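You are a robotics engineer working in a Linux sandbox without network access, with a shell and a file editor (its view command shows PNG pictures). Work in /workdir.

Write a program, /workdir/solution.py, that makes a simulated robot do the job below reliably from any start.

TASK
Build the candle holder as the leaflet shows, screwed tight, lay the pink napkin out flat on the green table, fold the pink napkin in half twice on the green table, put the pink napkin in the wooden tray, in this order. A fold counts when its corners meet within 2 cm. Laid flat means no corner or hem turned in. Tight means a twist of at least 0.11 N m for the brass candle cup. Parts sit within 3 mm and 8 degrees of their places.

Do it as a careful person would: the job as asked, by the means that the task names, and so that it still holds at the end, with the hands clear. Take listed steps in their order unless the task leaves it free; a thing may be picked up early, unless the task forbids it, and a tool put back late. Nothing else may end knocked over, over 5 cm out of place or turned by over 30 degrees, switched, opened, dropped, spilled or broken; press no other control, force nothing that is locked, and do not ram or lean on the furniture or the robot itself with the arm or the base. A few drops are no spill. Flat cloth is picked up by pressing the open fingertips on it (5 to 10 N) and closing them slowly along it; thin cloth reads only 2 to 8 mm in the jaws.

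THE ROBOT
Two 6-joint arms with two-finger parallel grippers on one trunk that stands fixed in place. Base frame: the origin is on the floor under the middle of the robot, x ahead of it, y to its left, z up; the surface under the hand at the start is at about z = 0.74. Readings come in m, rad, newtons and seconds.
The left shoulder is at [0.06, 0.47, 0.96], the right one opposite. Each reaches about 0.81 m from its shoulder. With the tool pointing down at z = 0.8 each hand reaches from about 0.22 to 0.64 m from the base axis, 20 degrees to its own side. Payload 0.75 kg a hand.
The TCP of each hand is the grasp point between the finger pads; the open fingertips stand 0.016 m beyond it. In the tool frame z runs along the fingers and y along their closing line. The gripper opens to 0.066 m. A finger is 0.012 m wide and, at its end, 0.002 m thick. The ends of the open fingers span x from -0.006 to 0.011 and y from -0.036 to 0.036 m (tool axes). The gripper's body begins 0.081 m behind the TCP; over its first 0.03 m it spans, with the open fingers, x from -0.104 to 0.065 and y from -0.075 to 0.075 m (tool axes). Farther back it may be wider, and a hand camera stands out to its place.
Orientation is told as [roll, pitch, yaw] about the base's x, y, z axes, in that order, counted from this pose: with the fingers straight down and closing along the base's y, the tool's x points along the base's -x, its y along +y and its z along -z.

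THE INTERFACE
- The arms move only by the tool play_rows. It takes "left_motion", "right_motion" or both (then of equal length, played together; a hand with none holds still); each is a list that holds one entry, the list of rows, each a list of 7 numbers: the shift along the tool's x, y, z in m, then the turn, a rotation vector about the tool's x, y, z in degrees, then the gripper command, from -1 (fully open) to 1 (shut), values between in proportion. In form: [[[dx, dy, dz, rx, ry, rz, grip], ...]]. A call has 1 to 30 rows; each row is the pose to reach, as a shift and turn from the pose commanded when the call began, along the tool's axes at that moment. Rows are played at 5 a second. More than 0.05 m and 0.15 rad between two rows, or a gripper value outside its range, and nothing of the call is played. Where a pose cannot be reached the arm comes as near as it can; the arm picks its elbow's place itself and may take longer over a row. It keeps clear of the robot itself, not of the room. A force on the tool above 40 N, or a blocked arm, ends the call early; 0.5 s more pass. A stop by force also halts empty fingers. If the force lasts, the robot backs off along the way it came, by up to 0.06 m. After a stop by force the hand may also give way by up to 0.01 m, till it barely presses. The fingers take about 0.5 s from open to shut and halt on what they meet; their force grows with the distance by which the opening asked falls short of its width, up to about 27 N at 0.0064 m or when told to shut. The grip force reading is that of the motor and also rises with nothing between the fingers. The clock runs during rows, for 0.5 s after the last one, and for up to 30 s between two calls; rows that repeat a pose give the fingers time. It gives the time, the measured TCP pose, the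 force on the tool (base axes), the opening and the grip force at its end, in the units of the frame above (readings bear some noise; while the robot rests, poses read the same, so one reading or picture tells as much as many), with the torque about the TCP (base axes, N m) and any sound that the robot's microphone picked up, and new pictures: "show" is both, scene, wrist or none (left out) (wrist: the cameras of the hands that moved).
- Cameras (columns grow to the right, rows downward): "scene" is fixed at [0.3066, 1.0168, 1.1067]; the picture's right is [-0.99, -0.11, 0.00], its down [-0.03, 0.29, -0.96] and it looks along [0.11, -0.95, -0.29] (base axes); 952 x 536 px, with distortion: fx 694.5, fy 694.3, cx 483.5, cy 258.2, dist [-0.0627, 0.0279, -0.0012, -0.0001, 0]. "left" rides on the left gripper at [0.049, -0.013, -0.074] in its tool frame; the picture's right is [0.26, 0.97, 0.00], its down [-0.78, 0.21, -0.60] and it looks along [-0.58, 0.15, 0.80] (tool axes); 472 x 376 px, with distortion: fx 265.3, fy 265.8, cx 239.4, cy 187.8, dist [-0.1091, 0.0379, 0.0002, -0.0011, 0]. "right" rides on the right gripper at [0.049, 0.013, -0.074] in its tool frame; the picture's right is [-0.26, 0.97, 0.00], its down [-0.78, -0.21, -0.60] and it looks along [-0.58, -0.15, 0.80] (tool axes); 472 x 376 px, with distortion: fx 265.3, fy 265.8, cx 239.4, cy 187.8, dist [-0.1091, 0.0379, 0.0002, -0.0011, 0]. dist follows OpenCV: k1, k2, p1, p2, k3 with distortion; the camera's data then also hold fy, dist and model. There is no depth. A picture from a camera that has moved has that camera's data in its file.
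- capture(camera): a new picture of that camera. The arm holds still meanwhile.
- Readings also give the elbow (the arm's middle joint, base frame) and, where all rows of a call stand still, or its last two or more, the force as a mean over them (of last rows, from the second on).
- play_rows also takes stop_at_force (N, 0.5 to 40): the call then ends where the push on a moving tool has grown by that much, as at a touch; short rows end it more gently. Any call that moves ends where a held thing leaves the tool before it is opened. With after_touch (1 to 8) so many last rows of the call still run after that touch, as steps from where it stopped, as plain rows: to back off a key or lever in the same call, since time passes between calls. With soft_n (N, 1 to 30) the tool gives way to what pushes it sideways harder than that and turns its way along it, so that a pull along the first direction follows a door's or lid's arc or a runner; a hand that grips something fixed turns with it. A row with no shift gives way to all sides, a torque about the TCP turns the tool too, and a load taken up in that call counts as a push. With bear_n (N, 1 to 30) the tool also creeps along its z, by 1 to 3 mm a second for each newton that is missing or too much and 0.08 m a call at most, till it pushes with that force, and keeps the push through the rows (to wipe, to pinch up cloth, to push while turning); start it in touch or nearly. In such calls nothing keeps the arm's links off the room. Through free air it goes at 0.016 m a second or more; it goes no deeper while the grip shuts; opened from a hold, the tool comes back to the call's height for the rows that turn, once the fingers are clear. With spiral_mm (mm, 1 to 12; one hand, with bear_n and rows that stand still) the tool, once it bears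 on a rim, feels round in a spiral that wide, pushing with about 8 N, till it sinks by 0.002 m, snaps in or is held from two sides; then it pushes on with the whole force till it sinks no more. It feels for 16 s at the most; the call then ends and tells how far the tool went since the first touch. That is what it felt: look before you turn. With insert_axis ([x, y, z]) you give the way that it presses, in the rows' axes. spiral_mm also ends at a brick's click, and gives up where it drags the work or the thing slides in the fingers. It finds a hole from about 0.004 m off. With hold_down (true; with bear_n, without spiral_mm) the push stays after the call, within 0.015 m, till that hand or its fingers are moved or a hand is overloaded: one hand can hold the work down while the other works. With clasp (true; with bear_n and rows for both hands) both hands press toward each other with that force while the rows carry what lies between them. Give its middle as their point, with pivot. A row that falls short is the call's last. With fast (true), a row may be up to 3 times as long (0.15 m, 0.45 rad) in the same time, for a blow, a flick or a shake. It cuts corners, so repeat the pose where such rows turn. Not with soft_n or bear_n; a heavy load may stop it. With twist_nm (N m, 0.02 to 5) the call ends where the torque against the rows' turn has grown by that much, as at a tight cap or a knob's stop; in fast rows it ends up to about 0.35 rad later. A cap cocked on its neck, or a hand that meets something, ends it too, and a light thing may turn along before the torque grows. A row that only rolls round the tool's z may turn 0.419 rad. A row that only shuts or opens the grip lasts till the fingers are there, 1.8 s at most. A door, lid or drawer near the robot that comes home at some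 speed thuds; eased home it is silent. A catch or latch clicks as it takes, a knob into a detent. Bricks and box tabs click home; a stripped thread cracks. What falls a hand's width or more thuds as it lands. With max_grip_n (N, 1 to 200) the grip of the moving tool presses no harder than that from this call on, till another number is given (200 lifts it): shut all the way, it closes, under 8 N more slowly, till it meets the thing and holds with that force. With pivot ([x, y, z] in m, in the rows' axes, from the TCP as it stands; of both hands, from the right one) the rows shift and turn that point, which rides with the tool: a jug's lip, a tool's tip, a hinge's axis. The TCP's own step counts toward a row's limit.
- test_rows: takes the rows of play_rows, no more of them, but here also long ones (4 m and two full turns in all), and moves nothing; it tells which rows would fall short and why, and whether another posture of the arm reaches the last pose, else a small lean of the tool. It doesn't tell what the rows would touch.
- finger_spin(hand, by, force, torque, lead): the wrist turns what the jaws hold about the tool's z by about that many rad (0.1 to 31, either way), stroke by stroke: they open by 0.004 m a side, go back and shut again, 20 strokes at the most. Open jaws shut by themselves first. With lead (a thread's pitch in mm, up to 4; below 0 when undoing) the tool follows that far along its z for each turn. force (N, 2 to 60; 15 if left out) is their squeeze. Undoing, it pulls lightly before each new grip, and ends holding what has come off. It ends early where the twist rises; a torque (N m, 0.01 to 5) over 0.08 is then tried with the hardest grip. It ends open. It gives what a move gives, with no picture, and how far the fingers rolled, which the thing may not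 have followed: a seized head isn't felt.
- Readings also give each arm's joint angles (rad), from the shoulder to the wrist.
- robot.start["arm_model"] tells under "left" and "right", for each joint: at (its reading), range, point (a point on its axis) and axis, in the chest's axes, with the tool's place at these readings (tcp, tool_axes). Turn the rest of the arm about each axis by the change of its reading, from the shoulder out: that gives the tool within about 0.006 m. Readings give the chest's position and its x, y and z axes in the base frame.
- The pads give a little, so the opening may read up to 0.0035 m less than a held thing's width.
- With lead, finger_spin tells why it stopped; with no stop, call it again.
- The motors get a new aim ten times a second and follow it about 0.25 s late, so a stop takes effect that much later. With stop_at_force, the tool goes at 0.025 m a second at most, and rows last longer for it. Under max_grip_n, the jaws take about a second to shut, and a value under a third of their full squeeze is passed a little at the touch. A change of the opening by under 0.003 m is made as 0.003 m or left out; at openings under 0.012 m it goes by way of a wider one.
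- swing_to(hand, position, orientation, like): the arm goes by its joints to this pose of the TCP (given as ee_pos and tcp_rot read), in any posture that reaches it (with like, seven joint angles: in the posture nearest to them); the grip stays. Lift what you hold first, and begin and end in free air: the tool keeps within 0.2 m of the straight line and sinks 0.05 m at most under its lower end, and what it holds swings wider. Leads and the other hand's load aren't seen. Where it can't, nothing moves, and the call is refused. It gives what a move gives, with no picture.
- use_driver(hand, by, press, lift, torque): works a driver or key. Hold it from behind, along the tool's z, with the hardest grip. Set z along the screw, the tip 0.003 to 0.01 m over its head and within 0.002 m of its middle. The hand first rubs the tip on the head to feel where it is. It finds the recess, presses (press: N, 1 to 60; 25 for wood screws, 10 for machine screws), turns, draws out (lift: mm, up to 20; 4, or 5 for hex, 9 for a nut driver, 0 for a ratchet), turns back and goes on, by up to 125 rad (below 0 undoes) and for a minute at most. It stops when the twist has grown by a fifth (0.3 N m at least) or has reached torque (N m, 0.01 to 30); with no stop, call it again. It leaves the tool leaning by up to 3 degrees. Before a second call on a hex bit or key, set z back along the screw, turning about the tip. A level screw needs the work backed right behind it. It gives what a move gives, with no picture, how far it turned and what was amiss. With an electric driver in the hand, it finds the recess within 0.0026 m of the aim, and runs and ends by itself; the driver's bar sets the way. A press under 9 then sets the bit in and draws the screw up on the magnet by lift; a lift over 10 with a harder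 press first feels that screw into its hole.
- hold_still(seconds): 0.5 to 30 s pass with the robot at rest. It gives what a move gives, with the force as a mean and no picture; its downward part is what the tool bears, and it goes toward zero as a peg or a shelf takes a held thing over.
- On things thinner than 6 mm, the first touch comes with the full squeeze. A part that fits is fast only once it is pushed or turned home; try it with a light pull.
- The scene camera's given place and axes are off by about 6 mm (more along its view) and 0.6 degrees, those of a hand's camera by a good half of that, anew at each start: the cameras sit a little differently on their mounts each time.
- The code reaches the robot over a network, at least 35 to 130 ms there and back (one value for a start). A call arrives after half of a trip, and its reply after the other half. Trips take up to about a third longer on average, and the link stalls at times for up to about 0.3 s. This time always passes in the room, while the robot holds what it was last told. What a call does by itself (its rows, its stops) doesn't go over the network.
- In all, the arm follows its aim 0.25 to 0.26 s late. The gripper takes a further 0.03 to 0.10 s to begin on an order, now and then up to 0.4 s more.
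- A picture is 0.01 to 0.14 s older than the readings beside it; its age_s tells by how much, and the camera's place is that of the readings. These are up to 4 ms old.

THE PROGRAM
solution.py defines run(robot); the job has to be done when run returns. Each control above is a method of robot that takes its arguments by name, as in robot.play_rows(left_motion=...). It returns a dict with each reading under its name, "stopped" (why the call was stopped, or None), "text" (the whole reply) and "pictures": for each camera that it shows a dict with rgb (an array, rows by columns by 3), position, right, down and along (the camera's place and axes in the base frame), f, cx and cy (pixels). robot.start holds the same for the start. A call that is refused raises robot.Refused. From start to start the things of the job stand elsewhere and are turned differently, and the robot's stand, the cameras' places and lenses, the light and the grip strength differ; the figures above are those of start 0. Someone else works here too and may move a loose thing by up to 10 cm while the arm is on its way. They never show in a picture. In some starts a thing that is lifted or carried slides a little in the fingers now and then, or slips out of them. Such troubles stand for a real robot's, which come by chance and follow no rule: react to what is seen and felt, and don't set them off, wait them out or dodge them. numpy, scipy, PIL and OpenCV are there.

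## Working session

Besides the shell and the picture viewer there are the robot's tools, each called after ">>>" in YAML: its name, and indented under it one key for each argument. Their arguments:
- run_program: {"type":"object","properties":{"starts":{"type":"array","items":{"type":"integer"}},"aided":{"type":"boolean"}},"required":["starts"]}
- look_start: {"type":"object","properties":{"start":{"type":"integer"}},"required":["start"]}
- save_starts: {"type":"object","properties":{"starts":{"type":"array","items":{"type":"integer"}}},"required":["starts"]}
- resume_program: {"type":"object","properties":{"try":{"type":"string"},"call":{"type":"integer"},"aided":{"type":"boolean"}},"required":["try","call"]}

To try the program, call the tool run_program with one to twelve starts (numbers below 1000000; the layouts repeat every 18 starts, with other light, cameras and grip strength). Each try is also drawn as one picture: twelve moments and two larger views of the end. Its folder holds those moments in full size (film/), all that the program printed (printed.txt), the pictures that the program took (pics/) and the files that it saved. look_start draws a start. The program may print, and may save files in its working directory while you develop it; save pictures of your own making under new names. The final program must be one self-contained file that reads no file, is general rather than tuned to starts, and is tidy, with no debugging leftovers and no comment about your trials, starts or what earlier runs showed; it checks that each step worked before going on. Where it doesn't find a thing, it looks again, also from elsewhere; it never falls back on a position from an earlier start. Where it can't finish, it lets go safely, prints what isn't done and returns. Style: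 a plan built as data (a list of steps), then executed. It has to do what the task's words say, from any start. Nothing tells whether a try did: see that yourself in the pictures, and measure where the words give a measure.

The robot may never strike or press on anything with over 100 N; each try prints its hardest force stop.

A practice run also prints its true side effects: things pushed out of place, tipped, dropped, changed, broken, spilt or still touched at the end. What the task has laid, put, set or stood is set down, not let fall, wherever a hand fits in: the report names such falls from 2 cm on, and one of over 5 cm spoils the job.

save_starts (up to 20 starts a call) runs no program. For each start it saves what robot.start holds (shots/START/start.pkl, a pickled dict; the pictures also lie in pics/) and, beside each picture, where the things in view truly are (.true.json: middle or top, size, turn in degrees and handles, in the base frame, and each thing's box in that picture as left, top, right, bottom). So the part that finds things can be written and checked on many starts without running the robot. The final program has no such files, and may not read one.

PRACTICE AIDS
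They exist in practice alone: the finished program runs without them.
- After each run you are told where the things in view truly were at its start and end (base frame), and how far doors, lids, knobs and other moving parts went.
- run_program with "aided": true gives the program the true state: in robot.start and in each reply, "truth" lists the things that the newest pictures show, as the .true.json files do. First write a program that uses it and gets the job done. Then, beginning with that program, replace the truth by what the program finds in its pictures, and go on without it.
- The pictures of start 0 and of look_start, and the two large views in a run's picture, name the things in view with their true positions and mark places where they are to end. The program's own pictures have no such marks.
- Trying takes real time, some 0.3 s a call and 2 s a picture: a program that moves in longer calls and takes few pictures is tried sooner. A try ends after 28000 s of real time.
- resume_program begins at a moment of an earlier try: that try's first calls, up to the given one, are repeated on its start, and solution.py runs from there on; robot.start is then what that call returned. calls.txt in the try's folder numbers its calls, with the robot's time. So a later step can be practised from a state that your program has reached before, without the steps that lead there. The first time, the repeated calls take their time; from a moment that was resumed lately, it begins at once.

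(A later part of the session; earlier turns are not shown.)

```bash
cd /workdir; cat src/65_napkin.py
```

```text
# --------------------------------------------------------------------------------------------
# Laying out, folding and putting away the napkin
# --------------------------------------------------------------------------------------------

NEAR, FAR = -1, 1       # the hem by which the napkin is swept out
HEM_GAP = 0.035         # of the fingers as they pinch a hem
HEM_SPAN = 0.23         # of the hands as they hold a hem taut
HEM_DROP = 0.28         # how far the napkin then hangs down, about
FOLD_DROP = 0.142       # and how far it hangs from a crease
EMPTY = 0.0008          # shut fingers read less than this if they hold no cloth


def drawn_back(arm, pose, height, way):
    """A pose raised, and moved toward the arm's shoulder."""
    return pose[0] + np.r_[-way * toward(arm.bearing(pose[0])), height], pose[1]


def square(centre, angle):
    """The corners of the napkin lying flat, in the order of Napkin.quad."""
    return centre + SIDE / 2 * np.array([(-1, 1), (-1, -1), (1, -1), (1, 1)]) @ turn(UP * angle)[:2, :2].T


class Folder:
    """Both hands' work on the napkin."""

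    def __init__(self, body, room, views):
        self.body, self.room = body, room
        self.napkin = Napkin(views, room.map.outline(grown(room.map.anywhere(is_pink) & ~room.map.anywhere(is_table), 2)).mean(0), 0.18)
        self.hem = NEAR         # by which it is swept out next
        self.site = None        # the centre and heading of the square where it is laid out

    # Seeing

    def look(self):
        """See the napkin anew from both sides, and from other places if it does not show whole."""
        body, centre = self.body, self.napkin.centre
        for fallback in ((0.42, 0.0), (0.5, -0.12), (0.5, 0.15), None):
            x, y = np.clip(centre, (0.38, -0.18), (0.52, 0.18))
            body.travel({arm: (at((x - 0.16, y + 0.24 * arm.side), 0.28), attitude(-1.2 * arm.side, -0.15))
                         for arm in body.arms}, grip=-1)
            try:
                self.napkin = Napkin([body.view(arm) for arm in body.arms], (x, y))
            except Again:
                centre = fallback
                continue
            dev_look(self)
            if self.napkin.whole or norm(self.napkin.centre - centre) < 0.03:
                return self.napkin
            centre = self.napkin.centre
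        raise Failed("the napkin is not to be seen")

    def look_at_tray(self):
        """Views of the tray from two sides."""
        arm, centre, views = self.body.right, self.room.tray[0] if self.room.tray else np.array([0.48, -0.33]), []
        for yaw in (0.9, -0.6):
            self.body.travel({arm: arm.reaching(at(centre - 0.08 * toward(yaw), 0.26), attitude(yaw, -0.2))}, grip=-1)
            views.append(self.body.view(arm))
        return views, centre

    def find_tray(self):
        tray = find_tray(*self.look_at_tray())
        say("W tray", tray, self.room.tray, self.body.robot.truth.get("wooden tray", {}).get("centre"))
        self.room.tray = tray or self.room.tray
        if not self.room.tray:
            raise Again("the tray is not to be seen")

    # Planning

    def plan(self, stations):
        """The cost and the poses for these stations, clear of all that stands on the table."""
        boxes = [Box(box.middle, box.axes, box.half + 0.008) for box in self.room.boxes()]
        return plan_hands(stations, [TABLE] + boxes)

    def sites(self, half, run_up, easiest, work):
        """Centres and headings where a rectangle has room and the hands can do their work, the best first.

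        The run-up lies beyond its side along the heading. The search starts from the sites that suit the
        arms best, each as x, y and heading. For a site, work gives the lists of stations that must be in reach.
        """
        ranked = []
        for (x, y, angle), dx, dy, swing in itertools.product(easiest, range(-2, 8), range(-5, 9), range(-2, 3)):
            site = np.array([x + 0.0125 * dx, y + 0.016 * dy]), angle + 0.1 * swing
            room, edge = self.room.clearance(*site, half)
            if room > 0.004 and edge > 0.015:
                beyond = self.room.clearance(site[0] + toward(site[1]) * half[0], site[1], (run_up, half[1] - 0.02))[0]
                tight = max(0.035 - room, 0) + max(0.03 - edge, 0) + 0.3 * max(0.01 - beyond, 0)
                ranked.append((tight + 0.007 * norm([dx, dy, swing]), site))
        for _, site in sorted(ranked, key=lambda entry: entry[0])[:250]:
            if all(self.plan(job[::-1])[1] for job in work(site)):
                yield site

    def hem_stations(self, site, hem, span):
        """For the hands that hold a hem: to let the napkin hang, trail it over the site and spread the hem."""
        centre, angle = site
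        steps = [(-0.21, HEM_DROP + 0.04, 0, 0.6), (-0.21, HEM_DROP + 0.02, 0, 0.6), (-0.14, HEM_DROP, 0, 0.6),
                 (-0.06, HEM_DROP - 0.025, 0, 0.6), (0.03, 0.13, 0, 0.3), (0.12, 0.02, 0, 0),
                 (0.123, 0.001, -0.026, 0), (0.157, 0.001, HEM_GAP + 0.03, 0)]
        return [in_line(self.body.arms, centre + toward(angle) * hem * way, across(toward(angle)), max(span + wider, 0.175),
                        height, angle + math.pi / 2, 0, slack) for way, height, wider, slack in steps]

    def corner_stations(self, corners, diagonal):
        """For shut fingers just inside the ends of one diagonal, of corners in the order of Napkin.quad."""
        left, right = corners[[0, 2] if diagonal else [3, 1]]
        return in_line(self.body.arms, (left + right) / 2, unit(left - right), norm(left - right) - 0.03, 0.001, math.pi / 2, 0, 0.6)

    def crease_stations(self, site, span, steps):
        """For the hands that hold a crease across a site's heading. A span below zero swaps the hands."""
        centre, angle = site
        return [in_line(self.body.arms, centre + toward(angle) * way, across(toward(angle)), span, height, angle, tilt, slack)
                for way, height, tilt, slack in steps]

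    def lifting(self, site, span):
        return self.crease_stations(site, span, [(0, 0.001, 0, 0), (0, FOLD_DROP + 0.03, 0, 0.9)])

    def laying(self, site, span, slack):
        """Stations to trail the hanging halves over a site and lay their crease along its side."""
        return self.crease_stations(site, span, [(0.15, FOLD_DROP + 0.028, 0, 0.9), (0.14, FOLD_DROP + 0.01, 0, 0.9),
                                                 (0.04, FOLD_DROP - 0.035, 0.25, 0.9), (-0.055, 0.013, 0.5, slack)])

    # Moving

    def come_down(self, poses, gap, press):
        """Bring the fingertips down on the cloth from above and press; an idle hand is parked."""
        body = self.body
        body.travel({arm: drawn_back(arm, poses[arm], 0.16, 0.07) if arm in poses else park_pose(arm) for arm in body.arms})
        body.move({arm: [drawn_back(arm, pose, 0.14, 0.02), raised(pose, 0.025)] for arm, pose in poses.items()}, grip=grip_for(gap))
        body.move({arm: [raised(pose, 0.007)] for arm, pose in poses.items()}, speed=0.05)
        body.follow({arm: [raised(pose, 0.003), pose, pose, pose] for arm, pose in poses.items()}, press=[0, 0, press / 2, press])

    def rise(self, arms, shift=(0, 0)):
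        """Lift the hands off the cloth and apart."""
        self.body.move({arm: [(arm.pos + np.r_[shift, 0.05], arm.rot)] for arm in arms}, speed=0.1)
        self.body.move({arm: [drawn_back(arm, arm.pose, 0.09, 0.02), drawn_back(arm, arm.pose, 0.11, 0.07)] for arm in arms})

    def pinch(self, poses, gap, press):
        """Pinch up the cloth under the fingertips, and make sure that each hand has it."""
        body = self.body
        self.come_down(poses, gap, press)
        f = [round(arm.force[2]) for arm in poses]
        body.still(poses, [grip_for(width) for width in np.r_[np.arange(gap - 0.005, 0.012, -0.005), 0, 0]])
        w = [arm.width for arm in poses]
        body.follow({arm: [pose, pose, raised(pose, 0.002)] for arm, pose in poses.items()}, grip=1, press=[press / 2, press / 4, 0])
        body.move({arm: [raised(pose, 0.025)] for arm, pose in poses.items()}, speed=0.08)
        say("W pinch", f, w, [arm.width for arm in poses])
        if min(arm.width for arm in poses) < EMPTY:
            body.move({arm: [raised(pose, 0.008)] for arm, pose in poses.items()}, speed=0.08)
            self.release(poses)
            raise Again("the fingers have not got the napkin")

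    def carry(self, path, speed, rest=0):
        """Carry the cloth through a list of {arm: pose}. Tells whether each hand still has it."""
        if self.body.move(legs(path), speed=speed, rest=rest):
            self.body.move(legs(path[-1:]), speed=speed)
        say("W carried", [arm.width for arm in path[0]], dev_corners(self.body))
        return min(arm.width for arm in path[0]) > EMPTY

    def release(self, arms, shift=(0, 0)):
        self.body.still(arms, [grip_for(0.02), grip_for(0.033)])
        self.rise(arms, shift)

    def drag(self, start, end):
        """Press shut fingers on the cloth and slide it over the table."""
        self.come_down(start, 0, 2.5)
        for _ in range(3):
            self.body.move(legs([end]), speed=0.06, press=2.5)
            if max(norm((pose[0] - arm.pos)[:2]) for arm, pose in end.items()) < 0.004:
                break
        self.rise(end)

    def tug(self, places, shift):
        """Slide the napkin with one hand, by the first of these places where a hand can do that."""
        for xy in places:
            poses = min((self.plan([{arm: Station(at(xy + share * shift, 0.001), math.pi / 2, 0, 0.6)} for share in (0, 1)])
                         for arm in self.body.arms), key=lambda plan: plan[0])[1]
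            if poses:
                say("W tug", xy, shift)
                return self.drag(*poses)
        raise Failed("the napkin is out of reach")

    # Steps

    def uncover(self):
        """Pull the napkin off any part that lies under it."""
        for part in PARTS:
            xy = self.room.places[part]
            for _ in range(3):
                cloth = self.napkin.map.xy[self.napkin.map.anywhere(is_pink) & grown(self.napkin.mask, -5)]
                far = np.linalg.norm(cloth - xy, axis=1)
                if far.min() > part.radius + 0.003:
                    break
                way = unit(self.napkin.centre - xy)
                order = np.argsort(np.linalg.norm(cloth - xy - way * (part.radius + 0.03), axis=1))
                self.tug(cloth[order[:3000:300]], 0.06 * way)
                self.look()
        self.body.travel({arm: park_pose(arm) for arm in self.body.arms})

    def choose_site(self):
        """Find the square where the napkin is to be laid out."""
        def work(site):
            return ([self.hem_stations(site, hem, HEM_SPAN) for hem in (NEAR, FAR)]
                    + [[self.corner_stations(square(*site), diagonal)] for diagonal in (0, 1)])

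        self.site = next(self.sites((SIDE / 2, SIDE / 2), 0.05, [(0.412, 0, 0)], work), None)
        say("W site", self.site)
        if not self.site:
            raise Failed("there is no room to lay out the napkin")

    def plan_sweep(self, hem):
        """Poses to take the napkin by the likeliest ends of a hem that the hands can reach, and sweep it out; or None."""
        arms, napkin, (centre, angle) = self.body.arms, self.napkin, self.site
        for (first, last), swing in itertools.product(napkin.hems(hem * toward(angle))[:80], (0, 0.3, 0.6)):
            places, lines = np.stack([napkin.spot(first + 26), napkin.spot(last - 26)][::-hem], 1)
            askew = np.array([wrap(heading(hem * line) - angle - math.pi / 2) for line in lines])
            closings = angle + math.pi / 2 + askew - np.clip(askew, -swing, swing)
            pinch = {arm: Station(at(xy, 0.001), closing) for arm, xy, closing in zip(arms, places, closings)}
            if not self.plan([pinch])[1]:
                continue
            span = np.clip((last - first) * napkin.map.step - 0.07, 0.18, HEM_SPAN)
            middle, chord = places.mean(0), places[0] - places[1]
            lift = [in_line(arms, middle - 0.015 * hem * toward(angle), unit(chord), min(span, norm(chord) + 0.02), 0.07, 0, 0, 0.45),
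                    in_line(arms, (middle + centre - 0.21 * hem * toward(angle)) / 2, across(toward(angle)), span, 0.27, angle + math.pi / 2, 0, 0.6)]
            for arm, closing in zip(arms, closings):
                lift[0][arm].closing = (closing + angle + math.pi / 2) / 2
            poses = self.plan([pinch] + lift + self.hem_stations(self.site, hem, span))[1]
            if poses:
                say("W sweep", hem, last - first, swing, *places)
                for arm in arms:      # a leaning hand holds the pinched ridge up or down
                    ridge = poses[0][arm][1].T @ np.r_[across(hem * toward(pinch[arm].closing)), 0]
                    for own in poses[4:7]:
                        own[arm] = raised(own[arm], -0.032 * (own[arm][1] @ ridge)[2])
                return poses
        return None

    def sweep(self, poses):
        """Lift the napkin by a hem, trail it over the table, and spread that hem as the fingers open."""
        body = self.body
        self.pinch(poses[0], HEM_GAP, 7)
        self.carry(poses[1:5], 0.15, rest=3)
        self.carry(poses[5:9], 0.14)
        self.carry(poses[9:10], 0.05)
        body.follow({arm: [pose] * 2 for arm, pose in poses[9].items()}, press=[1, 2])
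        body.follow({arm: [between(poses[9][arm], poses[10][arm], k / 8) for k in range(1, 9)] for arm in body.arms},
                    grip=[grip_for(width) for width in np.minimum(0.014 + 0.0072 * np.arange(8), 0.05)], press=2)
        self.rise(body.arms)

    def square_up(self):
        """Draw the ends of the slacker diagonal out to where they belong."""
        quad, (centre, angle) = self.napkin.quad, self.site
        spokes = quad - quad.mean(0)
        own = heading([dot(spokes, square(0, 0)).sum(), dot(spokes, square(0, math.pi / 2)).sum()])
        diagonal = int(self.napkin.diagonals.argmin() == 0)
        for share in (0.2, 0.6, 1.0):
            site = quad.mean(0) + share * (centre - quad.mean(0)), own + share * (angle - own)
            poses = self.plan([self.corner_stations(corners, diagonal) for corners in (quad, square(*site))])[1]
            if poses and (min(self.room.clearance(*site, (SIDE / 2, SIDE / 2))) > 0.008 or share == 1):
                say("W square", diagonal, share, site)
                return self.drag(*poses)

    def lay_flat(self):
        """Sweep the napkin out by its near and far hems in turn, and draw it square, until it lies flat.

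        A hem that was pinched stays a little short. The near one comes last, as it ends inside the folds.
        """
        napkin = self.look()
        for _ in range(12):
            hem = self.hem
            poses = self.plan_sweep(hem) or self.plan_sweep(hem := -hem)
            if not poses:
                inner = napkin.rim[::40] + 0.02 * unit(napkin.centre - napkin.rim[::40])
                way = unit(self.site[0] - napkin.centre)
                self.tug(inner[np.argsort(-inner @ way)], 0.1 * way)
                napkin = self.look()
                continue
            self.sweep(poses)
            self.hem, napkin = -hem, self.look()
            for least in (0.75, 0.82, 0.9, 0.93):
                if hem == FAR or napkin.is_flat() or napkin.area < least * SIDE ** 2:
                    break
                self.square_up()
                napkin = self.look()
            if hem == NEAR and napkin.is_flat():
                return
        raise Failed("the napkin does not come to lie flat")

    def fold(self, poses, angle, gap, press):
        """Pinch a crease, lift it so that the halves hang together, and lay them down."""
        self.pinch(poses[0], gap, press)
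        self.carry(poses[1:-2], 0.12, rest=3)
        self.carry(poses[-2:], 0.12)
        self.release(self.body.arms, -0.015 * toward(angle))

    def plan_fold(self, start, span, sites, slack):
        """Poses to fold across the heading of start, onto the first site that the hands can go on to; and its heading."""
        for site in itertools.islice(sites, 20):
            midway = (start[0] + site[0] + 0.15 * toward(site[1])) / 2, (start[1] + site[1]) / 2
            poses = self.plan(self.lifting(start, span) + self.lifting(midway, span)[1:] + self.laying(site, span, slack))[1]
            if poses:
                say("W fold", start, site, span)
                return poses, site[1]
        raise Undone("the napkin lies out of reach for folding")

    def fold_once(self):
        """Fold the far half onto the near one, and lay them aslant, so that both hands reach the next crease."""
        def work(site):
            second = self.lifting((site[0] + [0.008, 0], site[1] + math.pi / 2), math.copysign(SIDE / 2 - 0.032, -site[1]))
            return [second, self.laying(site, SIDE - 0.032, 0)]

        if not self.napkin.is_flat():
            raise Undone("the napkin does not lie flat")
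        near_left, near_right, far_right, far_left = quad = self.napkin.quad
        line = (near_left + far_left - near_right - far_right) / 2
        sites = self.sites((SIDE / 4, SIDE / 2), 0.06, [(0.425, -0.065, -0.3), (0.425, 0.08, 0.3)], work)
        self.fold(*self.plan_fold((quad.mean(0), heading(line) - math.pi / 2), norm(line) - 0.032, sites, 0), 0.045, 7)
        if not self.look().is_folded(SIDE / 2, SIDE):
            raise Undone("the halves of the napkin do not meet")

    def fold_again(self):
        """Fold both layers in half, with the new crease toward the tray."""
        napkin = self.napkin
        if not napkin.is_folded(SIDE / 2, SIDE) or napkin.sizes[0] > napkin.sizes[1]:
            raise Undone("the napkin does not lie folded in half")
        angle = napkin.angle + math.pi / 2
        start = napkin.middle + 0.003 * toward(angle), angle
        span = min((napkin.sizes[0] - 0.032) * np.array([1, -1]), key=lambda span: self.plan(self.lifting(start, span))[0])
        easiest = (0.385, -0.07, math.pi / 2 - 0.35) if span > 0 else (0.385, 0.1, math.pi / 2 + 0.5)
        sites = self.sites((SIDE / 4, SIDE / 4), 0.07, [easiest], lambda site: [self.laying(site, span, 0.45), self.tray_pinch(site)])
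        self.fold(*self.plan_fold(start, span, sites, 0.45), OPENING, 10)
        if not self.look().is_folded(SIDE / 2, SIDE / 2):
            raise Undone("the quarters of the napkin do not meet")

    def tray_pinch(self, site):
        centre, angle = site
        return [{self.body.right: Station(at(centre - 0.065 * toward(angle), 0.001), angle + math.pi / 2)}]

    def put_in_tray(self):
        arm, napkin = self.body.right, self.napkin
        if not napkin.is_folded(SIDE / 2, SIDE / 2):
            raise Undone("the napkin does not lie folded twice")
        kind = dev_variant(self.body)
        centre, angle = self.room.tray
        lead, way = toward(napkin.angle - math.pi / 2), toward(angle - math.pi / 2)
        edge = napkin.middle + lead * napkin.sizes[1] / 2
        gap, press, drop, back, front, tilt = 0.045, 9, 0.15, 0.085, 0.078, 0
        if kind in (0, 1):
            xy, closing, last = edge - 0.013 * lead, napkin.angle, angle
        elif kind in (2, 3):
            xy, closing, last, gap, drop, front, tilt = edge - 0.02 * lead, napkin.angle + math.pi / 2, angle + math.pi / 2, 0.05, 0.135, 0.07, 0.3
        else:
            corner = edge - toward(napkin.angle) * napkin.sizes[0] / 2
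            lead, way = toward(napkin.angle - 0.75 * math.pi), toward(angle - 0.75 * math.pi)
            xy, closing, last, gap, drop, back, front = corner - 0.026 * lead, heading(lead) + math.pi / 2, heading(way) + math.pi / 2, 0.045, 0.2, 0.12, 0.1
        S = lambda p, h, c, t=0, s=0.45: {arm: Station(at(p, h), c, t, s)}
        if kind in (0, 2, 4):
            stations = [S(xy, 0.001, closing, 0, 0), S(xy - 0.03 * lead, drop * 0.65, closing), S(xy - 0.05 * lead, drop + 0.05, closing), S(centre - back * way, drop + 0.05, last),
                        S(centre - (back - 0.005) * way, drop + 0.015, last), S(centre - (back - 0.06) * way, drop - 0.015, last, tilt / 2), S(centre + front * way, 0.018, last, tilt, 0.3)]
        else:
            stations = [S(xy, 0.001, closing, 0, 0), S(xy - 0.02 * lead, 0.06, closing), S(xy - 0.02 * lead, 0.09, closing), S(centre - 0.14 * way, 0.09, last),
                        S(centre - 0.05 * way, 0.085, last), S(centre + 0.03 * way, 0.06, last, tilt / 2), S(centre + front * way, 0.018, last, tilt, 0.3)]
        poses = self.plan(stations)[1]
        say("W carry kind", kind, bool(poses))
        if not poses:
            raise Failed("the folded napkin is out of reach")
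        self.pinch(poses[0], gap, press)
        self.carry(poses[1:3], 0.1)
        self.carry(poses[3:5], 0.1, rest=2)
        self.carry(poses[5:], 0.1)
        self.release([arm])
        views, centre = self.look_at_tray()
        self.napkin = Napkin(views, centre)
        dev_look(self)
```

```bash
cd /workdir; cat dev/devtools.py dev/z1.py dev/z0.py dev/fake.py dev/mk.sh dev/n.sh dev/w.sh dev/lib.py; cat v/lay.txt
```

```text
# ---- development only ----
import pickle, time, os, sys
np.set_printoptions(precision=4, suppress=True, linewidth=170)
_LOG=open('dev.txt','w') if os.path.exists('.link') else sys.stdout
def say(*a):
    print(*a,file=_LOG,flush=True)
class Recorder:
    def __init__(s,robot):
        s._r=robot; s.start=robot.start; s.Refused=robot.Refused; s.n=0; s.truth={}; s._t(robot.start)
        s.f=open('log.pkl','wb'); pickle.dump(('start',{},robot.start),s.f); s.t0=time.time(); s.time=robot.start.get('t',0)
    def _t(s,r):
        for t in r.get('truth') or []:
            if 'centre' in t: s.truth[t['name']]=t
    def __getattr__(s,name):
        def call(**kw):
            r=getattr(s._r,name)(**kw); s.n+=1; s._t(r); s.time=r.get('t',s.time)
            r2=dict(r)
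            if r.get('pictures'):
                r2['pictures']={c:{**p,'rgb':cv2.imencode('.png',p['rgb'])[1]} for c,p in r['pictures'].items()}
            pickle.dump((name,kw,r2),s.f); s.f.flush()
            if name!='capture':
                hs=[h for h in('left','right') if h+'_motion' in kw or kw.get('hand')==h]
                say(f"  [{s.n}] t={s.time:.1f} rt={time.time()-s.t0:.0f} {name}",{k:v for k,v in kw.items() if 'motion' not in k} or '',*[f"{h[0]}:{len(kw.get(h+'_motion',[[]])[0])} {r[h+'_ee_pos']} F{r[h+'_force']} Tz{r[h+'_torque'][2]} w{r[h+'_width']}" for h in hs if h+'_ee_pos' in r],(r.get('stopped') or '')[:150],*[l for l in r['text'].split('\n') if ':' not in l[:32] and not l.startswith(('stopped','left joints','right joints'))],*[l for l in r['text'].split('\n') if l.startswith('sound')])
            else: say(f"  [{s.n}] capture {kw['camera']}")
            return r
        return call
def read_log(path):
    out=[]
    with open(path+'/log.pkl','rb') as f:
        while True:
            try: x=pickle.load(f)
            except Exception: break
            if isinstance(x,list): return x
            for p in (x[2].get('pictures') or {}).values():
                if p['rgb'].ndim<3: p['rgb']=cv2.imdecode(p['rgb'],1)
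            out.append(x)
    return out
class Replay:
    def __init__(s,start): s.start=start
def logged_views(path):
    L=read_log(path); body=Body(Replay(L[0][2])); V=[]
    for n,(name,kw,r) in enumerate(L):
        if 'left_ee_pos' in r: body.take(r)
        for c,p in (r.get('pictures') or {}).items():
            v=View(p,{'left':body.left,'right':body.right}.get(c)); v.n=n; v.cam=c; v.raw=p; v.truth={t['name']:t for t in r.get('truth') or [] if 'centre' in t}; V.append(v)
    return L,body,V
def dev_key(robot):
    return os.path.basename(os.getcwd()).split('_start')[1].split('_')[0]
def dev_cal(robot, body):
    """calibrate, or load the calibration when resumed"""
    f=f'/workdir/dev/cal/{dev_key(robot)}.pkl'
    if robot.start['t']>0.5 or (os.path.exists(f) and globals().get('SKIP_CAL')):
        for a,c in zip(body.arms,pickle.load(open(f,'rb'))): a.offsets,a.mount,a.shift,a.table=c
        return
    views,spots,share,unsure=calibrate(body); say('cal',len(spots),share,np.degrees(unsure))
    for a in body.arms: say(np.degrees(a.offsets),a.mount)
    pickle.dump([(a.offsets,a.mount,a.shift,a.table) for a in body.arms],open(f,'wb'))
def load_cal(body,key,V=()):
    for a,c in zip(body.arms,pickle.load(open(f'/workdir/dev/cal/{key}.pkl','rb'))): a.offsets,a.mount,a.shift,a.table=c
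    for v in V: v.place()
def map_image(top):
    t=top.tint; g=t[...,2]-(t[...,0]+t[...,1])/3
    im=np.clip(np.exp(np.dstack([g+t[...,1]-0.1,g,g+t[...,0]-0.1]))*150,0,255).astype(np.uint8)*top.known[...,None].astype(np.uint8)
    return np.ascontiguousarray(im[::-1,::-1])
def map_px(top,xy):
    p=(np.asarray(xy)[...,:2]-top.origin)/top.step; n=len(top.xy)
    return np.round(np.stack([n-1-p[...,1],n-1-p[...,0]],-1)).astype(np.int32)
def draw_napkin(nap,truth=None,marks=()):
    top=nap.map; im=map_image(top); P=lambda xy:tuple(int(x) for x in map_px(top,xy))
    cv2.polylines(im,[map_px(top,nap.rim)],True,(255,120,0),1)
    for c in nap.corners:
        for d in (c.first,c.second): cv2.line(im,P(c.xy),P(c.xy+0.02*d),(0,0,0),1)
        cv2.putText(im,f'{c.score:.2f}',P(c.xy-0.02*unit(c.first+c.second)+[0,0.012]),0,0.4,(0,0,160),1)
    if truth:
        for k,c in enumerate(truth['own_corners']): cv2.circle(im,P(c),2,(0,255,255),-1); cv2.putText(im,str(k),P(c),0,0.4,(0,255,255),1)
    for m in marks: cv2.circle(im,P(m),3,(0,200,0),-1)
    return im
TRUE_NAMES={'birch foot':'birch foot','leaf collar':'teal leaf collar','berry ring':'red berry ring','drip dish':'brass drip dish','candle cup':'brass candle cup','candle':'short red candle'}
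def true_of(body,part):
    t=body.robot.truth.get(TRUE_NAMES[part.name])
    return np.array(t['centre'])-[0,0,TABLE_Z+part.height/2] if t else np.zeros(3)
def dev_survey(run):
    """views and spots of an earlier try's look round"""
    L,b,V=logged_views('/workdir/runs/'+run); load_cal(b,run.split('start')[1],V)
    vs=[v for v in V if v.arm and 0<v.n<28]
    return vs,adjust(vs,find_tracks(vs),b.arms)[0]
def dev_steps(b,steps):
    try:
        for f in steps:
            for k in range(6):
                try:
                    if k: b.recover()
                    f(); break
                except Again as e: say('W AGAIN',e)
            else: raise Failed('tries')
    except Failed as e: say('W FAILED',e); print('failed',e)
def dev_corners(body):
    if not body.robot.truth: return ''
    body.view(); return [[round(x*1000) for x in (c[0],c[1],c[2]-TABLE_Z)] for c in body.robot.truth['pink napkin']['own_corners']]
def dev_look(f):
    n=f.napkin; r=f.body.robot; t=r.truth.get('pink napkin')
    cv2.imwrite(f'nap{r.n:03d}.png',draw_napkin(n,t,n.quad))
    say('LOOK',r.n,'rt',round(time.time()-r.t0),'area',round(n.area/SIDE**2,3),(n.sides*1000).round(),(n.diagonals*1000).round(),(n.sizes*1000).round(),n.whole,*([t['lies_open'],t['top_z'],[[round(x*1000) for x in (c[0],c[1],c[2]-TABLE_Z)] for c in t['own_corners']]] if t else []))
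    if time.time()-r.t0>r.__dict__.get('limit',1e9): raise Late()
def dev_variant(body): return VARIANTS.get(int(dev_key(body.robot)),0)
VARIANTS={}
def dev_save(robot,room,b,f):
    d=dict(places={p.name:v for p,v in room.places.items()},built=[p.name for p in room.built],leaflet=room.leaflet and (room.leaflet.middle,room.leaflet.axes,room.leaflet.half),tray=room.tray,edge=room.edge,space=room.space,level=b.level,site=f.site,hem=f.hem,centre=f.napkin.centre)
    pickle.dump(d,open(f'state{robot.n:03d}.pkl','wb'))
def dev_restore(body,path):
    d=pickle.load(open('/workdir/runs/'+path,'rb')); P={p.name:p for p in PARTS}
    room=Room.__new__(Room); room.places={P[n]:v for n,v in d['places'].items()}; room.built=[P[n] for n in d['built']]; room.leaflet=d['leaflet'] and Box(*d['leaflet'])
    room.tray,room.edge,room.space=d['tray'],d['edge'],d['space']; room.map=Map.__new__(Map); room.map.step=0.004; room.map.xy=np.array([-0.1,-0.55])+0.004*np.stack(np.mgrid[:300,:300],-1)
    b=Builder(body,room); b.level=d['level']; f=Folder.__new__(Folder); f.body,f.room,f.site,f.hem=body,room,d['site'],d['hem']; f.napkin=Napkin.__new__(Napkin); f.napkin.centre=d['centre']
    return room,b,f
def dev_execute(robot,room,b,f,plan,limit=1e9):
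    def wrap_(step,act=None):
        act=step.action
        def go():
            dev_save(robot,room,b,f); act()
        step.action=go
    for s in plan: wrap_(s)
    robot.limit=limit
    try: left=execute(plan)
    except Late: left=['late']
    say('W LEFT',left); print('left:',left[:1],'rt',round(time.time()-robot.t0))
class Late(Exception): pass
VARIANTS={0:0,2:1,3:2,4:3,6:4,8:5,10:0,11:2,12:1,13:4,15:3,17:5}
def run(robot):
    robot=Recorder(robot); body=Body(robot)
    views,spots,share,unsure=calibrate(body)
    if os.path.exists('.link'): pickle.dump([(a.offsets,a.mount,a.shift,a.table) for a in body.arms],open(f'/workdir/dev/cal/{dev_key(robot)}.pkl','wb'))
    room=Room(views,spots); b=Builder(body,room); f=Folder(body,room,views); del views
    plan=make_plan(b,f)
    if dev_key(robot)=='11' or os.environ.get('CLOTH'): plan=plan[:1]+plan[9:]
    dev_execute(robot,room,b,f,plan,4800)
    body.travel({arm: park_pose(arm) for arm in body.arms})
def run(robot):
    robot=Recorder(robot); body=Body(robot); dev_cal(robot,body)
    views,spots=dev_survey(os.environ['RUN']); room=Room(views,spots); f=Folder(body,room,views); b=Builder(body,room)
    say('W napkin',f.napkin.centre,f.napkin.area/SIDE**2,room.tray)
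    body.move({arm:[park_pose(arm)] for arm in body.arms})
    f.uncover(); room.built=list(PARTS); room.places={p:np.array([0.4,room.tray[0][1]+0.72]) for p in PARTS}
    f.choose_site(); f.look(); p=f.plan_sweep(NEAR); say('W',bool(p)); f.sweep(p); f.look()
    def shape(c,a,hx,hy):
        n=Napkin.__new__(Napkin); n.quad=c+np.array([(-1,1),(-1,-1),(1,-1),(1,1)])*(hx,hy)@turn(UP*a)[:2,:2].T; n.area=4*hx*hy; n.middle,n.angle,n.sizes=fit_rectangle(n.quad); n.centre=c
        n.rim=np.concatenate([np.linspace(p,q,int(norm(p-q)*1000),endpoint=False) for p,q in zip(n.quad,np.roll(n.quad,-1,0))]); n.corners=[]; n.map=Map.__new__(Map); n.map.step=0.001
        f.napkin=n; return n
    shape(*f.site,0.15,0.155); f.sweep(f.plan_sweep(FAR)); f.look(); shape(*f.site,0.15,0.155); f.square_up(); f.look(); shape(*f.site,0.16,0.16)
    look=f.look; pf=f.plan_fold; S=[]
    def plan_fold(start,span,sites,slack):
        s=next(sites); S.append(s); return pf(start,span,itertools.chain([s],sites),slack)
    f.plan_fold=plan_fold; f.look=lambda:(look(),shape(*S[-1],0.08,0.16))[1]; f.fold_once()
    f.look=lambda:(look(),shape(*S[-1],0.08,0.08))[1]; f.fold_again(); f.find_tray()
    try: f.put_in_tray()
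    except Again as e: say('W',e)
    import resource; say('W mem',resource.getrusage(0).ru_maxrss/1000)
"""Dry run: python3 fake.py RUN  -> runs solution.py's run() on a kinematic robot over a flat picture of that run's table."""
import sys, os, shutil
run=sys.argv[1]; key=run.split('_start')[1]
d=f'/workdir/v/fake_start{key}'; shutil.rmtree(d,ignore_errors=True); os.makedirs(d); os.chdir(d)
if os.environ.get('QUIET'): open('.link','w')
exec(open('/workdir/solution.py').read().replace("def run(robot)","def run_(robot)"))
Lg,B0,V0=logged_views('/workdir/runs/'+run); load_cal(B0,key,V0)
wv=[v for v in V0 if v.arm]
sel=[v for v in wv if str(v.n) in sys.argv[2].split(',')] if len(sys.argv)>2 else wv[-2:]
TOP=Map(sel,(0.45,0.1),0.55); TINT=np.where(TOP.known[...,None],TOP.tint,0).astype(np.float32)
class Fake:
    class Refused(Exception): pass
    def __init__(s):
        s.start=Lg[0][2]; s.b=Body(Replay(s.start)); load_cal(s.b,key); s.r=dict(s.start); s.t=0
        s.cmd={a:a.chain(a.q+a.sag(a.q))[2:] for a in s.b.arms}; s.v0={a:[v for v in wv if v.cam==a.name][0] for a in s.b.arms}
        s.truth=sel[-1].truth; s.slack={a:np.zeros(6) for a in s.b.arms}; s.qc={a:a.q+a.sag(a.q) for a in s.b.arms}
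    def put(s,a,pos,rot,grip):
        qc=a.solve(pos,rot,s.qc[a]); p,r=a.chain(qc)[2:]
        if norm(p-pos)>0.003: print('!!! short',a.name,pos,norm(p-pos))
        if (qc<a.limits[:,0]).any() or (qc>a.limits[:,1]).any(): print('!!! limit',a.name,qc)
        if pos[2]<0.9 and (pos[0]<0.215 or hand_box((pos+UP*0.012,rot)).gap(STAND)<-0.02): print('!!! stand',a.name,pos)
        s.slack[a]=np.clip(s.slack[a]+qc-s.qc[a],-1.2*a.STICK,1.2*a.STICK); s.qc[a]=qc
        q=qc-a.sag(qc)-s.slack[a]; p,r=a.chain(q)[2:]
        low=a.chain(q+a.offsets); low=(low[2]+TIP*low[3][:,2])[2]-TABLE_Z
        if low<0: q=a.solve(p-UP*low,r,q); p,r=a.chain(q)[2:]
        m=r@DOWN.T; j=np.array(s.r[a.name+'_joint angles'],float); j[a.JOINTS]=q
        s.r.update({a.name+'_ee_pos':list(p.round(4)),a.name+'_tcp_rot':[math.atan2(m[2,1],m[2,2]),-math.asin(m[2,0]),math.atan2(m[1,0],m[0,0])],a.name+'_joint angles':list(j),a.name+'_width':round(max((1-grip)/2*OPENING,0.002),4)})
        a.read(s.r)
    def reply(s,**kw):
        return {**s.r,'t':s.t,'stopped':None,'text':'','pictures':{},'truth':list(s.truth.values()),**kw}
    def play_rows(s,**kw):
        M={a:np.array(kw[a.name+'_motion'][0]) for a in s.b.arms if a.name+'_motion' in kw}; n=len(next(iter(M.values())))
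        assert 1<=n<=30 and all(len(m)==n for m in M.values())
        for a,m in M.items():
            dd=np.diff(np.r_[np.zeros((1,7)),m],axis=0)
            if np.linalg.norm(dd[:,:3],axis=1).max()>0.05 or (np.linalg.norm(np.radians(dd[:,3:6]),axis=1).max()>0.15 and np.abs(m[:,:5]).max()>0): print('!!! REFUSED',np.linalg.norm(dd[:,:3],axis=1).max(),np.linalg.norm(np.radians(dd[:,3:6]),axis=1).max())
        c0=dict(s.cmd); worst=9
        for k in range(n):
            for a,m in M.items():
                s.cmd[a]=(c0[a][0]+c0[a][1]@m[k,:3],c0[a][1]@turn(np.radians(m[k,3:6]))); s.put(a,*s.cmd[a],m[k,6])
            worst=min(worst,hand_box(s.b.left.pose).gap(hand_box(s.b.right.pose)))
        if worst<0.005: print('!!! hands gap',worst)
        if 'bear_n' in kw:
            for a,m in M.items():
                s.cmd[a]=(s.cmd[a][0]-UP*min(0.08,a.tip[2]-TABLE_Z+0.008),s.cmd[a][1]); s.put(a,*s.cmd[a],m[-1,6])
        s.t+=0.5+0.2*n
        return s.reply()
    def hold_still(s,seconds): s.t+=seconds; return s.reply()
    def capture(s,camera):
        p=dict([v for v in V0 if v.cam==camera][0].raw)
        if camera!='scene':
            a=s.b.left if camera=='left' else s.b.right; v=s.v0[a]; tcp,tool=v.joints[2:]; pos,rot=a.chain(a.q)[2:]; T=rot@tool.T
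            p['position']=pos+T@(v.told[0]-tcp); p['right'],p['down'],p['along']=(T@v.told[1]).T
            w=View(p,a); g=w.ground(np.stack(np.meshgrid(np.arange(w.size[0]),np.arange(w.size[1])),-1).astype(float))
            px=((g[...,:2]-TOP.origin)/TOP.step).astype(np.float32); t=cv2.remap(TINT,px[...,1],px[...,0],cv2.INTER_LINEAR)+a.table
            gg=t[...,2]-(t[...,0]+t[...,1])/3; im=np.clip(np.exp(np.dstack([gg+t[...,0],gg,gg+t[...,1]]))-4,0,255).astype(np.uint8); im[finger_mask(w,0)]=30; p['rgb']=im
        return s.reply(pictures={camera:p})
run_(Fake())
#!/bin/bash
cd /workdir; cat src/*.py dev/devtools.py $(for f in "$@"; do echo dev/$f; done) > solution.py; python3 -m py_compile solution.py && date
#!/bin/bash
# compact cloth log
grep -hE '^(W (sweep|pinch|square|fold|tug|AGAIN|tray|carry |site)|LOOK)' /workdir/runs/$1/dev.txt | sed -n '/W site/,$p' | sed 's/np.float64//g; s/array//g; s/  */ /g; s/\b0\.0/.0/g; s/\. / /g; s/\.\]/]/g; s/, /,/g; s/^W //; s/rt [0-9]* area//; s/True//' | grep -v 'not got' | cut -c1-${W:-150}
#!/bin/bash
# usage: w.sh RUN_startS [pattern] [exclude]
grep -hE "${2:-^W |spiral|finger_spin|stopped|sound}" /workdir/runs/$1/dev.txt | grep -vE "${3:-zzzz}" | sed 's/np.float64//g; s/  */ /g; s/\b0\.0/.0/g; s/the commanded pose is now the measured one//; s/the left tool went since the first touch/went/' | cut -c1-${W:-230}
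import glob
exec(''.join(open(f).read() for f in sorted(glob.glob('/workdir/src/*.py'))+['/workdir/dev/devtools.py']))
import sys; sys.path.insert(0,"/workdir/dev")
from mont import mont
def bgr(x): return np.ascontiguousarray(x[:,:,::-1])
0 front 0.225 ty -0.050 tray [0.403, -0.402] -85.0 nap [0.392, -0.111] foot(0.34,0.11) collar(0.31,0.32) ring(0.57,0.22) dish(0.55,0.34) candle(0.52,0.13) cup(0.46,0.31)
1 front 0.275 ty 0.000 tray [0.477, -0.329] -88.0 nap [0.471, -0.018] foot(0.54,0.14) collar(0.35,0.39) ring(0.49,0.28) dish(0.63,0.40) candle(0.41,0.24) cup(0.47,0.42)
2 front 0.225 ty 0.050 tray [0.39, -0.316] -90.0 nap [0.437, 0.021] foot(0.49,0.38) collar(0.33,0.38) ring(0.50,0.16) dish(0.33,0.21) candle(0.58,0.41) cup(0.55,0.52)
3 front 0.275 ty -0.050 tray [0.429, -0.394] -101.0 nap [0.46, -0.018] foot(0.59,0.34) collar(0.45,0.23) ring(0.57,0.09) dish(0.45,0.10) candle(0.45,0.39) cup(0.46,0.33)
4 front 0.225 ty 0.050 tray [0.514, -0.271] -104.0 nap [0.377, 0.057] foot(0.45,0.24) collar(0.33,0.47) ring(0.46,0.46) dish(0.31,0.24) candle(0.47,0.38) cup(0.54,0.20)
5 front 0.275 ty 0.050 tray [0.567, -0.311] -89.0 nap [0.407, 0.047] foot(0.62,0.28) collar(0.50,0.44) ring(0.62,0.47) dish(0.52,0.17) candle(0.35,0.16) cup(0.32,0.27)
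6 front 0.175 ty -0.050 tray [0.431, -0.39] -91.0 nap [0.427, -0.026] foot(0.39,0.25) collar(0.25,0.28) ring(0.47,0.06) dish(0.33,0.10) candle(0.48,0.17) cup(0.44,0.39)
7 front 0.275 ty 0.050 tray [0.449, -0.289] -95.0 nap [0.501, 0.007] foot(0.46,0.23) collar(0.39,0.47) ring(0.58,0.17) dish(0.33,0.19) candle(0.63,0.49) cup(0.42,0.37)
8 front 0.225 ty -0.100 tray [0.446, -0.436] -89.0 nap [0.396, -0.125] foot(0.46,0.06) collar(0.31,0.30) ring(0.56,0.30) dish(0.45,0.27) candle(0.33,0.07) cup(0.35,0.18)
9 front 0.275 ty -0.050 tray [0.56, -0.402] -88.0 nap [0.5, -0.087] foot(0.48,0.28) collar(0.33,0.34) ring(0.48,0.39) dish(0.39,0.07) candle(0.56,0.08) cup(0.60,0.23)
10 front 0.325 ty -0.050 tray [0.567, -0.385] -102.0 nap [0.468, -0.088] foot(0.57,0.32) collar(0.43,0.38) ring(0.44,0.10) dish(0.53,0.15) candle(0.57,0.40) cup(0.70,0.29)
11 front 0.225 ty 0.000 tray [0.422, -0.355] -86.0 nap [0.395, 0.024] foot(0.44,0.36) collar(0.30,0.37) ring(0.38,0.21) dish(0.56,0.25) candle(0.30,0.46) cup(0.57,0.15)
12 front 0.225 ty 0.100 tray [0.467, -0.23] -76.0 nap [0.43, 0.069] foot(0.39,0.40) collar(0.59,0.42) ring(0.55,0.16) dish(0.47,0.51) candle(0.30,0.40) cup(0.48,0.44)
13 front 0.225 ty 0.100 tray [0.528, -0.218] -97.0 nap [0.385, 0.081] foot(0.53,0.53) collar(0.36,0.51) ring(0.47,0.33) dish(0.37,0.30) candle(0.57,0.21) cup(0.60,0.32)
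14 front 0.275 ty 0.050 tray [0.51, -0.269] -86.0 nap [0.505, 0.067] foot(0.43,0.34) collar(0.40,0.50) ring(0.58,0.36) dish(0.40,0.23) candle(0.45,0.15) cup(0.33,0.16)
15 front 0.275 ty 0.050 tray [0.515, -0.295] -88.0 nap [0.522, 0.051] foot(0.54,0.26) collar(0.51,0.47) ring(0.63,0.43) dish(0.43,0.21) candle(0.42,0.31) cup(0.66,0.23)
16 front 0.275 ty -0.050 tray [0.411, -0.364] -94.0 nap [0.468, -0.038] foot(0.48,0.17) collar(0.33,0.22) ring(0.61,0.28) dish(0.66,0.12) candle(0.44,0.37) cup(0.42,0.28)
17 front 0.175 ty 0.000 tray [0.395, -0.352] -88.0 nap [0.349, 0.013] foot(0.33,0.29) collar(0.49,0.33) ring(0.29,0.41) dish(0.23,0.15) candle(0.41,0.17) cup(0.47,0.11)
```

```bash
cd /workdir; cat dev/p4.py dev/p5.py dev/p6.py dev/p8.py; python3 dev/p4.py 038
```

```text
"""fold results from the logs"""
import sys,glob,re,numpy as np
for d in sorted(glob.glob(f'/workdir/runs/{sys.argv[1]}_start*')):
    L=[l for l in open(d+'/dev.txt').read().split('\n') if l.startswith(('LOOK','W fold','W carry kind','W STEP','W pinch'))]; last=None; pend=None; step=''
    for l in L:
        if l.startswith('W STEP'): step=l[7:]
        elif l.startswith('W pinch'): pin=l[l.index(']')+2:]
        elif l.startswith('LOOK'):
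            m=re.search(r'(True|False) ([\d.]+) ([\d.]+) (\[\[.*)',l)
            if not m: continue
            cur=(int(l.split()[1]),float(m[2]),np.array(eval(m[4]),float),' '.join(l[l.index('area')+5:m.start()].replace('.]',']').replace('. ',' ').split()))
            if pend:
                c=cur[2]; D=np.linalg.norm(c[:,None]-c,axis=-1); b=last[2]
                if pend=='F1': print(d[-2:].replace('t',''),last[0],'flat',last[1],np.linalg.norm(b-np.roll(b,1,0),axis=1).round().astype(int),b[:,2].astype(int),'F1',np.sort(D[np.triu_indices(4,1)])[:2].round(),cur[3])
                else: print('    ',pend,cur[0],D[np.triu_indices(4,1)].round().astype(int),c[:,2].astype(int),cur[3],pin)
                pend=None
            last=cur
        elif l.startswith('W fold'): pend='F2' if 'again' in step else 'F1'
        else: pend='C'+l.split()[3]
"""montage of crops: run:n ..."""
exec(open('/workdir/dev/lib.py').read())
cols=int(sys.argv[2]); half=int(sys.argv[3]); ims=[]; names=[]
for a in sys.argv[4:]:
    s,n=a.split(':'); im=cv2.imread(f'runs/{sys.argv[1]}_start{s}/nap{int(n):03d}.png')
    m=(im[...,0]==255)&(im[...,1]==120); ys,xs=np.nonzero(m); cy,cx=(ys.min()+ys.max())//2,(xs.min()+xs.max())//2
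    im=cv2.copyMakeBorder(im,300,300,300,300,0); ims.append(im[cy+300-half:cy+300+half,cx+300-half:cx+300+half]); names.append(a)
cv2.imwrite('v/a.png',mont(ims,cols,min(1.0,1400/cols/2/half),names))
"""scene pictures before a look: run:n ..."""
exec(open('/workdir/dev/lib.py').read())
ims=[]; names=[]
for a in sys.argv[3:]:
    s,n=a.split(':'); L,b,V=logged_views(f'runs/{sys.argv[1]}_start{s}'); load_cal(b,s,V)
    for v in [v for v in V if v.cam=='scene' and v.n<int(n)][-int(sys.argv[2]):]:
        T=v.truth['pink napkin']; x,y=v.project(np.array(T['centre'])+[0,0,0.03]).astype(int); im=cv2.resize(bgr(v.rgb)[y-70:y+70,x-90:x+90],None,fx=2,fy=2,interpolation=cv2.INTER_CUBIC)
        ims.append(im); names.append(f'{s}:{v.n}'); b.take(L[v.n-1][2])
        print(s,v.n,[[round(x*1000) for x in (c[0],c[1],c[2]-TABLE_Z)] for c in T['own_corners']],[((a.tip-at((0,0)))*1000).round().astype(int).tolist() for a in b.arms],[a.rot[:,2].round(1).tolist() for a in b.arms])
cv2.imwrite('v/a.png',mont(ims,4,1,names))
"""raw pictures: run s:n ..."""
exec(open('/workdir/dev/lib.py').read())
ims=[]; names=[]; C={}
for a in sys.argv[3:]:
    s,n=a.split(':')
    if s not in C: C={s:logged_views(f'runs/{sys.argv[1]}_start{s}')[2]}
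    v=[v for v in C[s] if v.n>=int(n) and v.arm][0]; ims.append(bgr(v.rgb)); names.append(f'{s}:{v.n}')
cv2.imwrite('v/a.png',mont(ims,int(sys.argv[2]),0.75,names))
10 480 flat 0.97 [315 324 323 314] [7 1 4 9] F1 [14. 25.] 0.483 [155 304 153 314] [353 338] [161 326]
     F2 514 [15 47 13 35 10 41] [12  1  1  2] 0.265 [153 138 149 156] [224 196] [173 186] [0.0093, 0.0067] [0.0029, 0.0023]
10 769 flat 0.99 [323 326 323 312] [2 1 6 6] F1 [ 4. 11.] 0.518 [161 305 157 319] [352 349] [170 328]
     F2 803 [14 12 27  4 35 33] [4 2 5 1] 0.264 [157 151 157 162] [227 216] [180 167] [0.0058, 0.0075] [0.0026, 0.0026]
     C0 828 [ 18 165 174 166 169  64] [48 46  6  6] 0.302 [148 149 187 201] [281 193] [201 221] [0.002] [0.0017]
11 52 flat 0.97 [321 317 318 317] [6 1 6 1] F1 [5. 7.] 0.508 [156 315 154 316] [355 348] [165 329]
11 525 flat 0.96 [295 306 314 311] [11 13  2 17] F1 [ 14. 121.] 0.328 [183 138 115 264] [213 267] [171 294]
12 457 flat 1.0 [328 318 322 327] [1 2 9 2] F1 [ 4. 13.] 0.512 [161 318 156 309] [351 351] [164 327]
     F2 491 [ 52  61  58 103 108  31] [1 1 1 5] 0.29 [191 156 152 139] [248 200] [195 193] [0.0116, 0.0076] [0.0112, 0.0028]
12 606 flat 0.97 [319 326 311 319] [3 2 7 4] F1 [ 6. 11.] 0.505 [160 320 150 312] [359 344] [163 334]
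     F2 640 [ 97  61  39  61 133  87] [1 5 1 1] 0.294 [143 170 154 138] [230 193] [226 188] [0.0516, 0.051] [0.0098, 0.0044]
13 397 flat 1.0 [322 324 324 322] [6 1 1 4] F1 [5. 9.] 0.481 [151 308 153 305] [336 348] [158 328]
     F2 431 [37 30 29  7 65 58] [5 1 1 1] 0.269 [143 139 152 182] [239 192] [182 186] [0.0097, 0.0065] [0.0032, 0.0025]
17 437 flat 0.98 [316 325 320 318] [ 1  4 10  2] F1 [18. 45.] 0.49 [160 304 150 297] [350 325] [164 330]
     F2 472 [ 19 150 134 146 128  23] [3 1 1 1] 0.327 [187 155 170 153] [254 215] [214 203] [0.0105, 0.0021] [0.0102, 0.0019]
17 632 flat 0.97 [317 319 316 286] [6 4 1 4] F1 [ 9. 10.] 0.487 [155 316 156 304] [346 347] [161 328]
     F2 667 [ 71 101  40  32  60  91] [ 8  7 12  1] 0.297 [192 155 157 136] [237 216] [199 195] [0.0078, 0.006] [0.0065, 0.0022]
8 373 flat 0.98 [322 324 323 321] [3 1 1 3] F1 [2. 9.] 0.503 [158 315 155 312] [351 349] [162 327]
     F2 407 [ 30  69  95  81 121  63] [1 1 1 1] 0.284 [161 130 160 163] [235 197] [181 219] [0.0028, 0.0105] [0.0024, 0.0101]
8 679 flat 0.97 [293 321 318 290] [2 1 1 1] F1 [ 2. 36.] 0.495 [160 314 157 309] [346 352] [171 326]
     F2 713 [18 17 34 19 38 35] [ 1  1 16  3] 0.252 [151 138 149 154] [217 201] [168 165] [0.0024, 0.0035] [0.0024, 0.0032]
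     C5 737 [22 28 48 21 46 38] [ 6  7 24  8] 0.272 [168 145 145 158] [213 223] [171 180] [0.0056] [0.0021]
```

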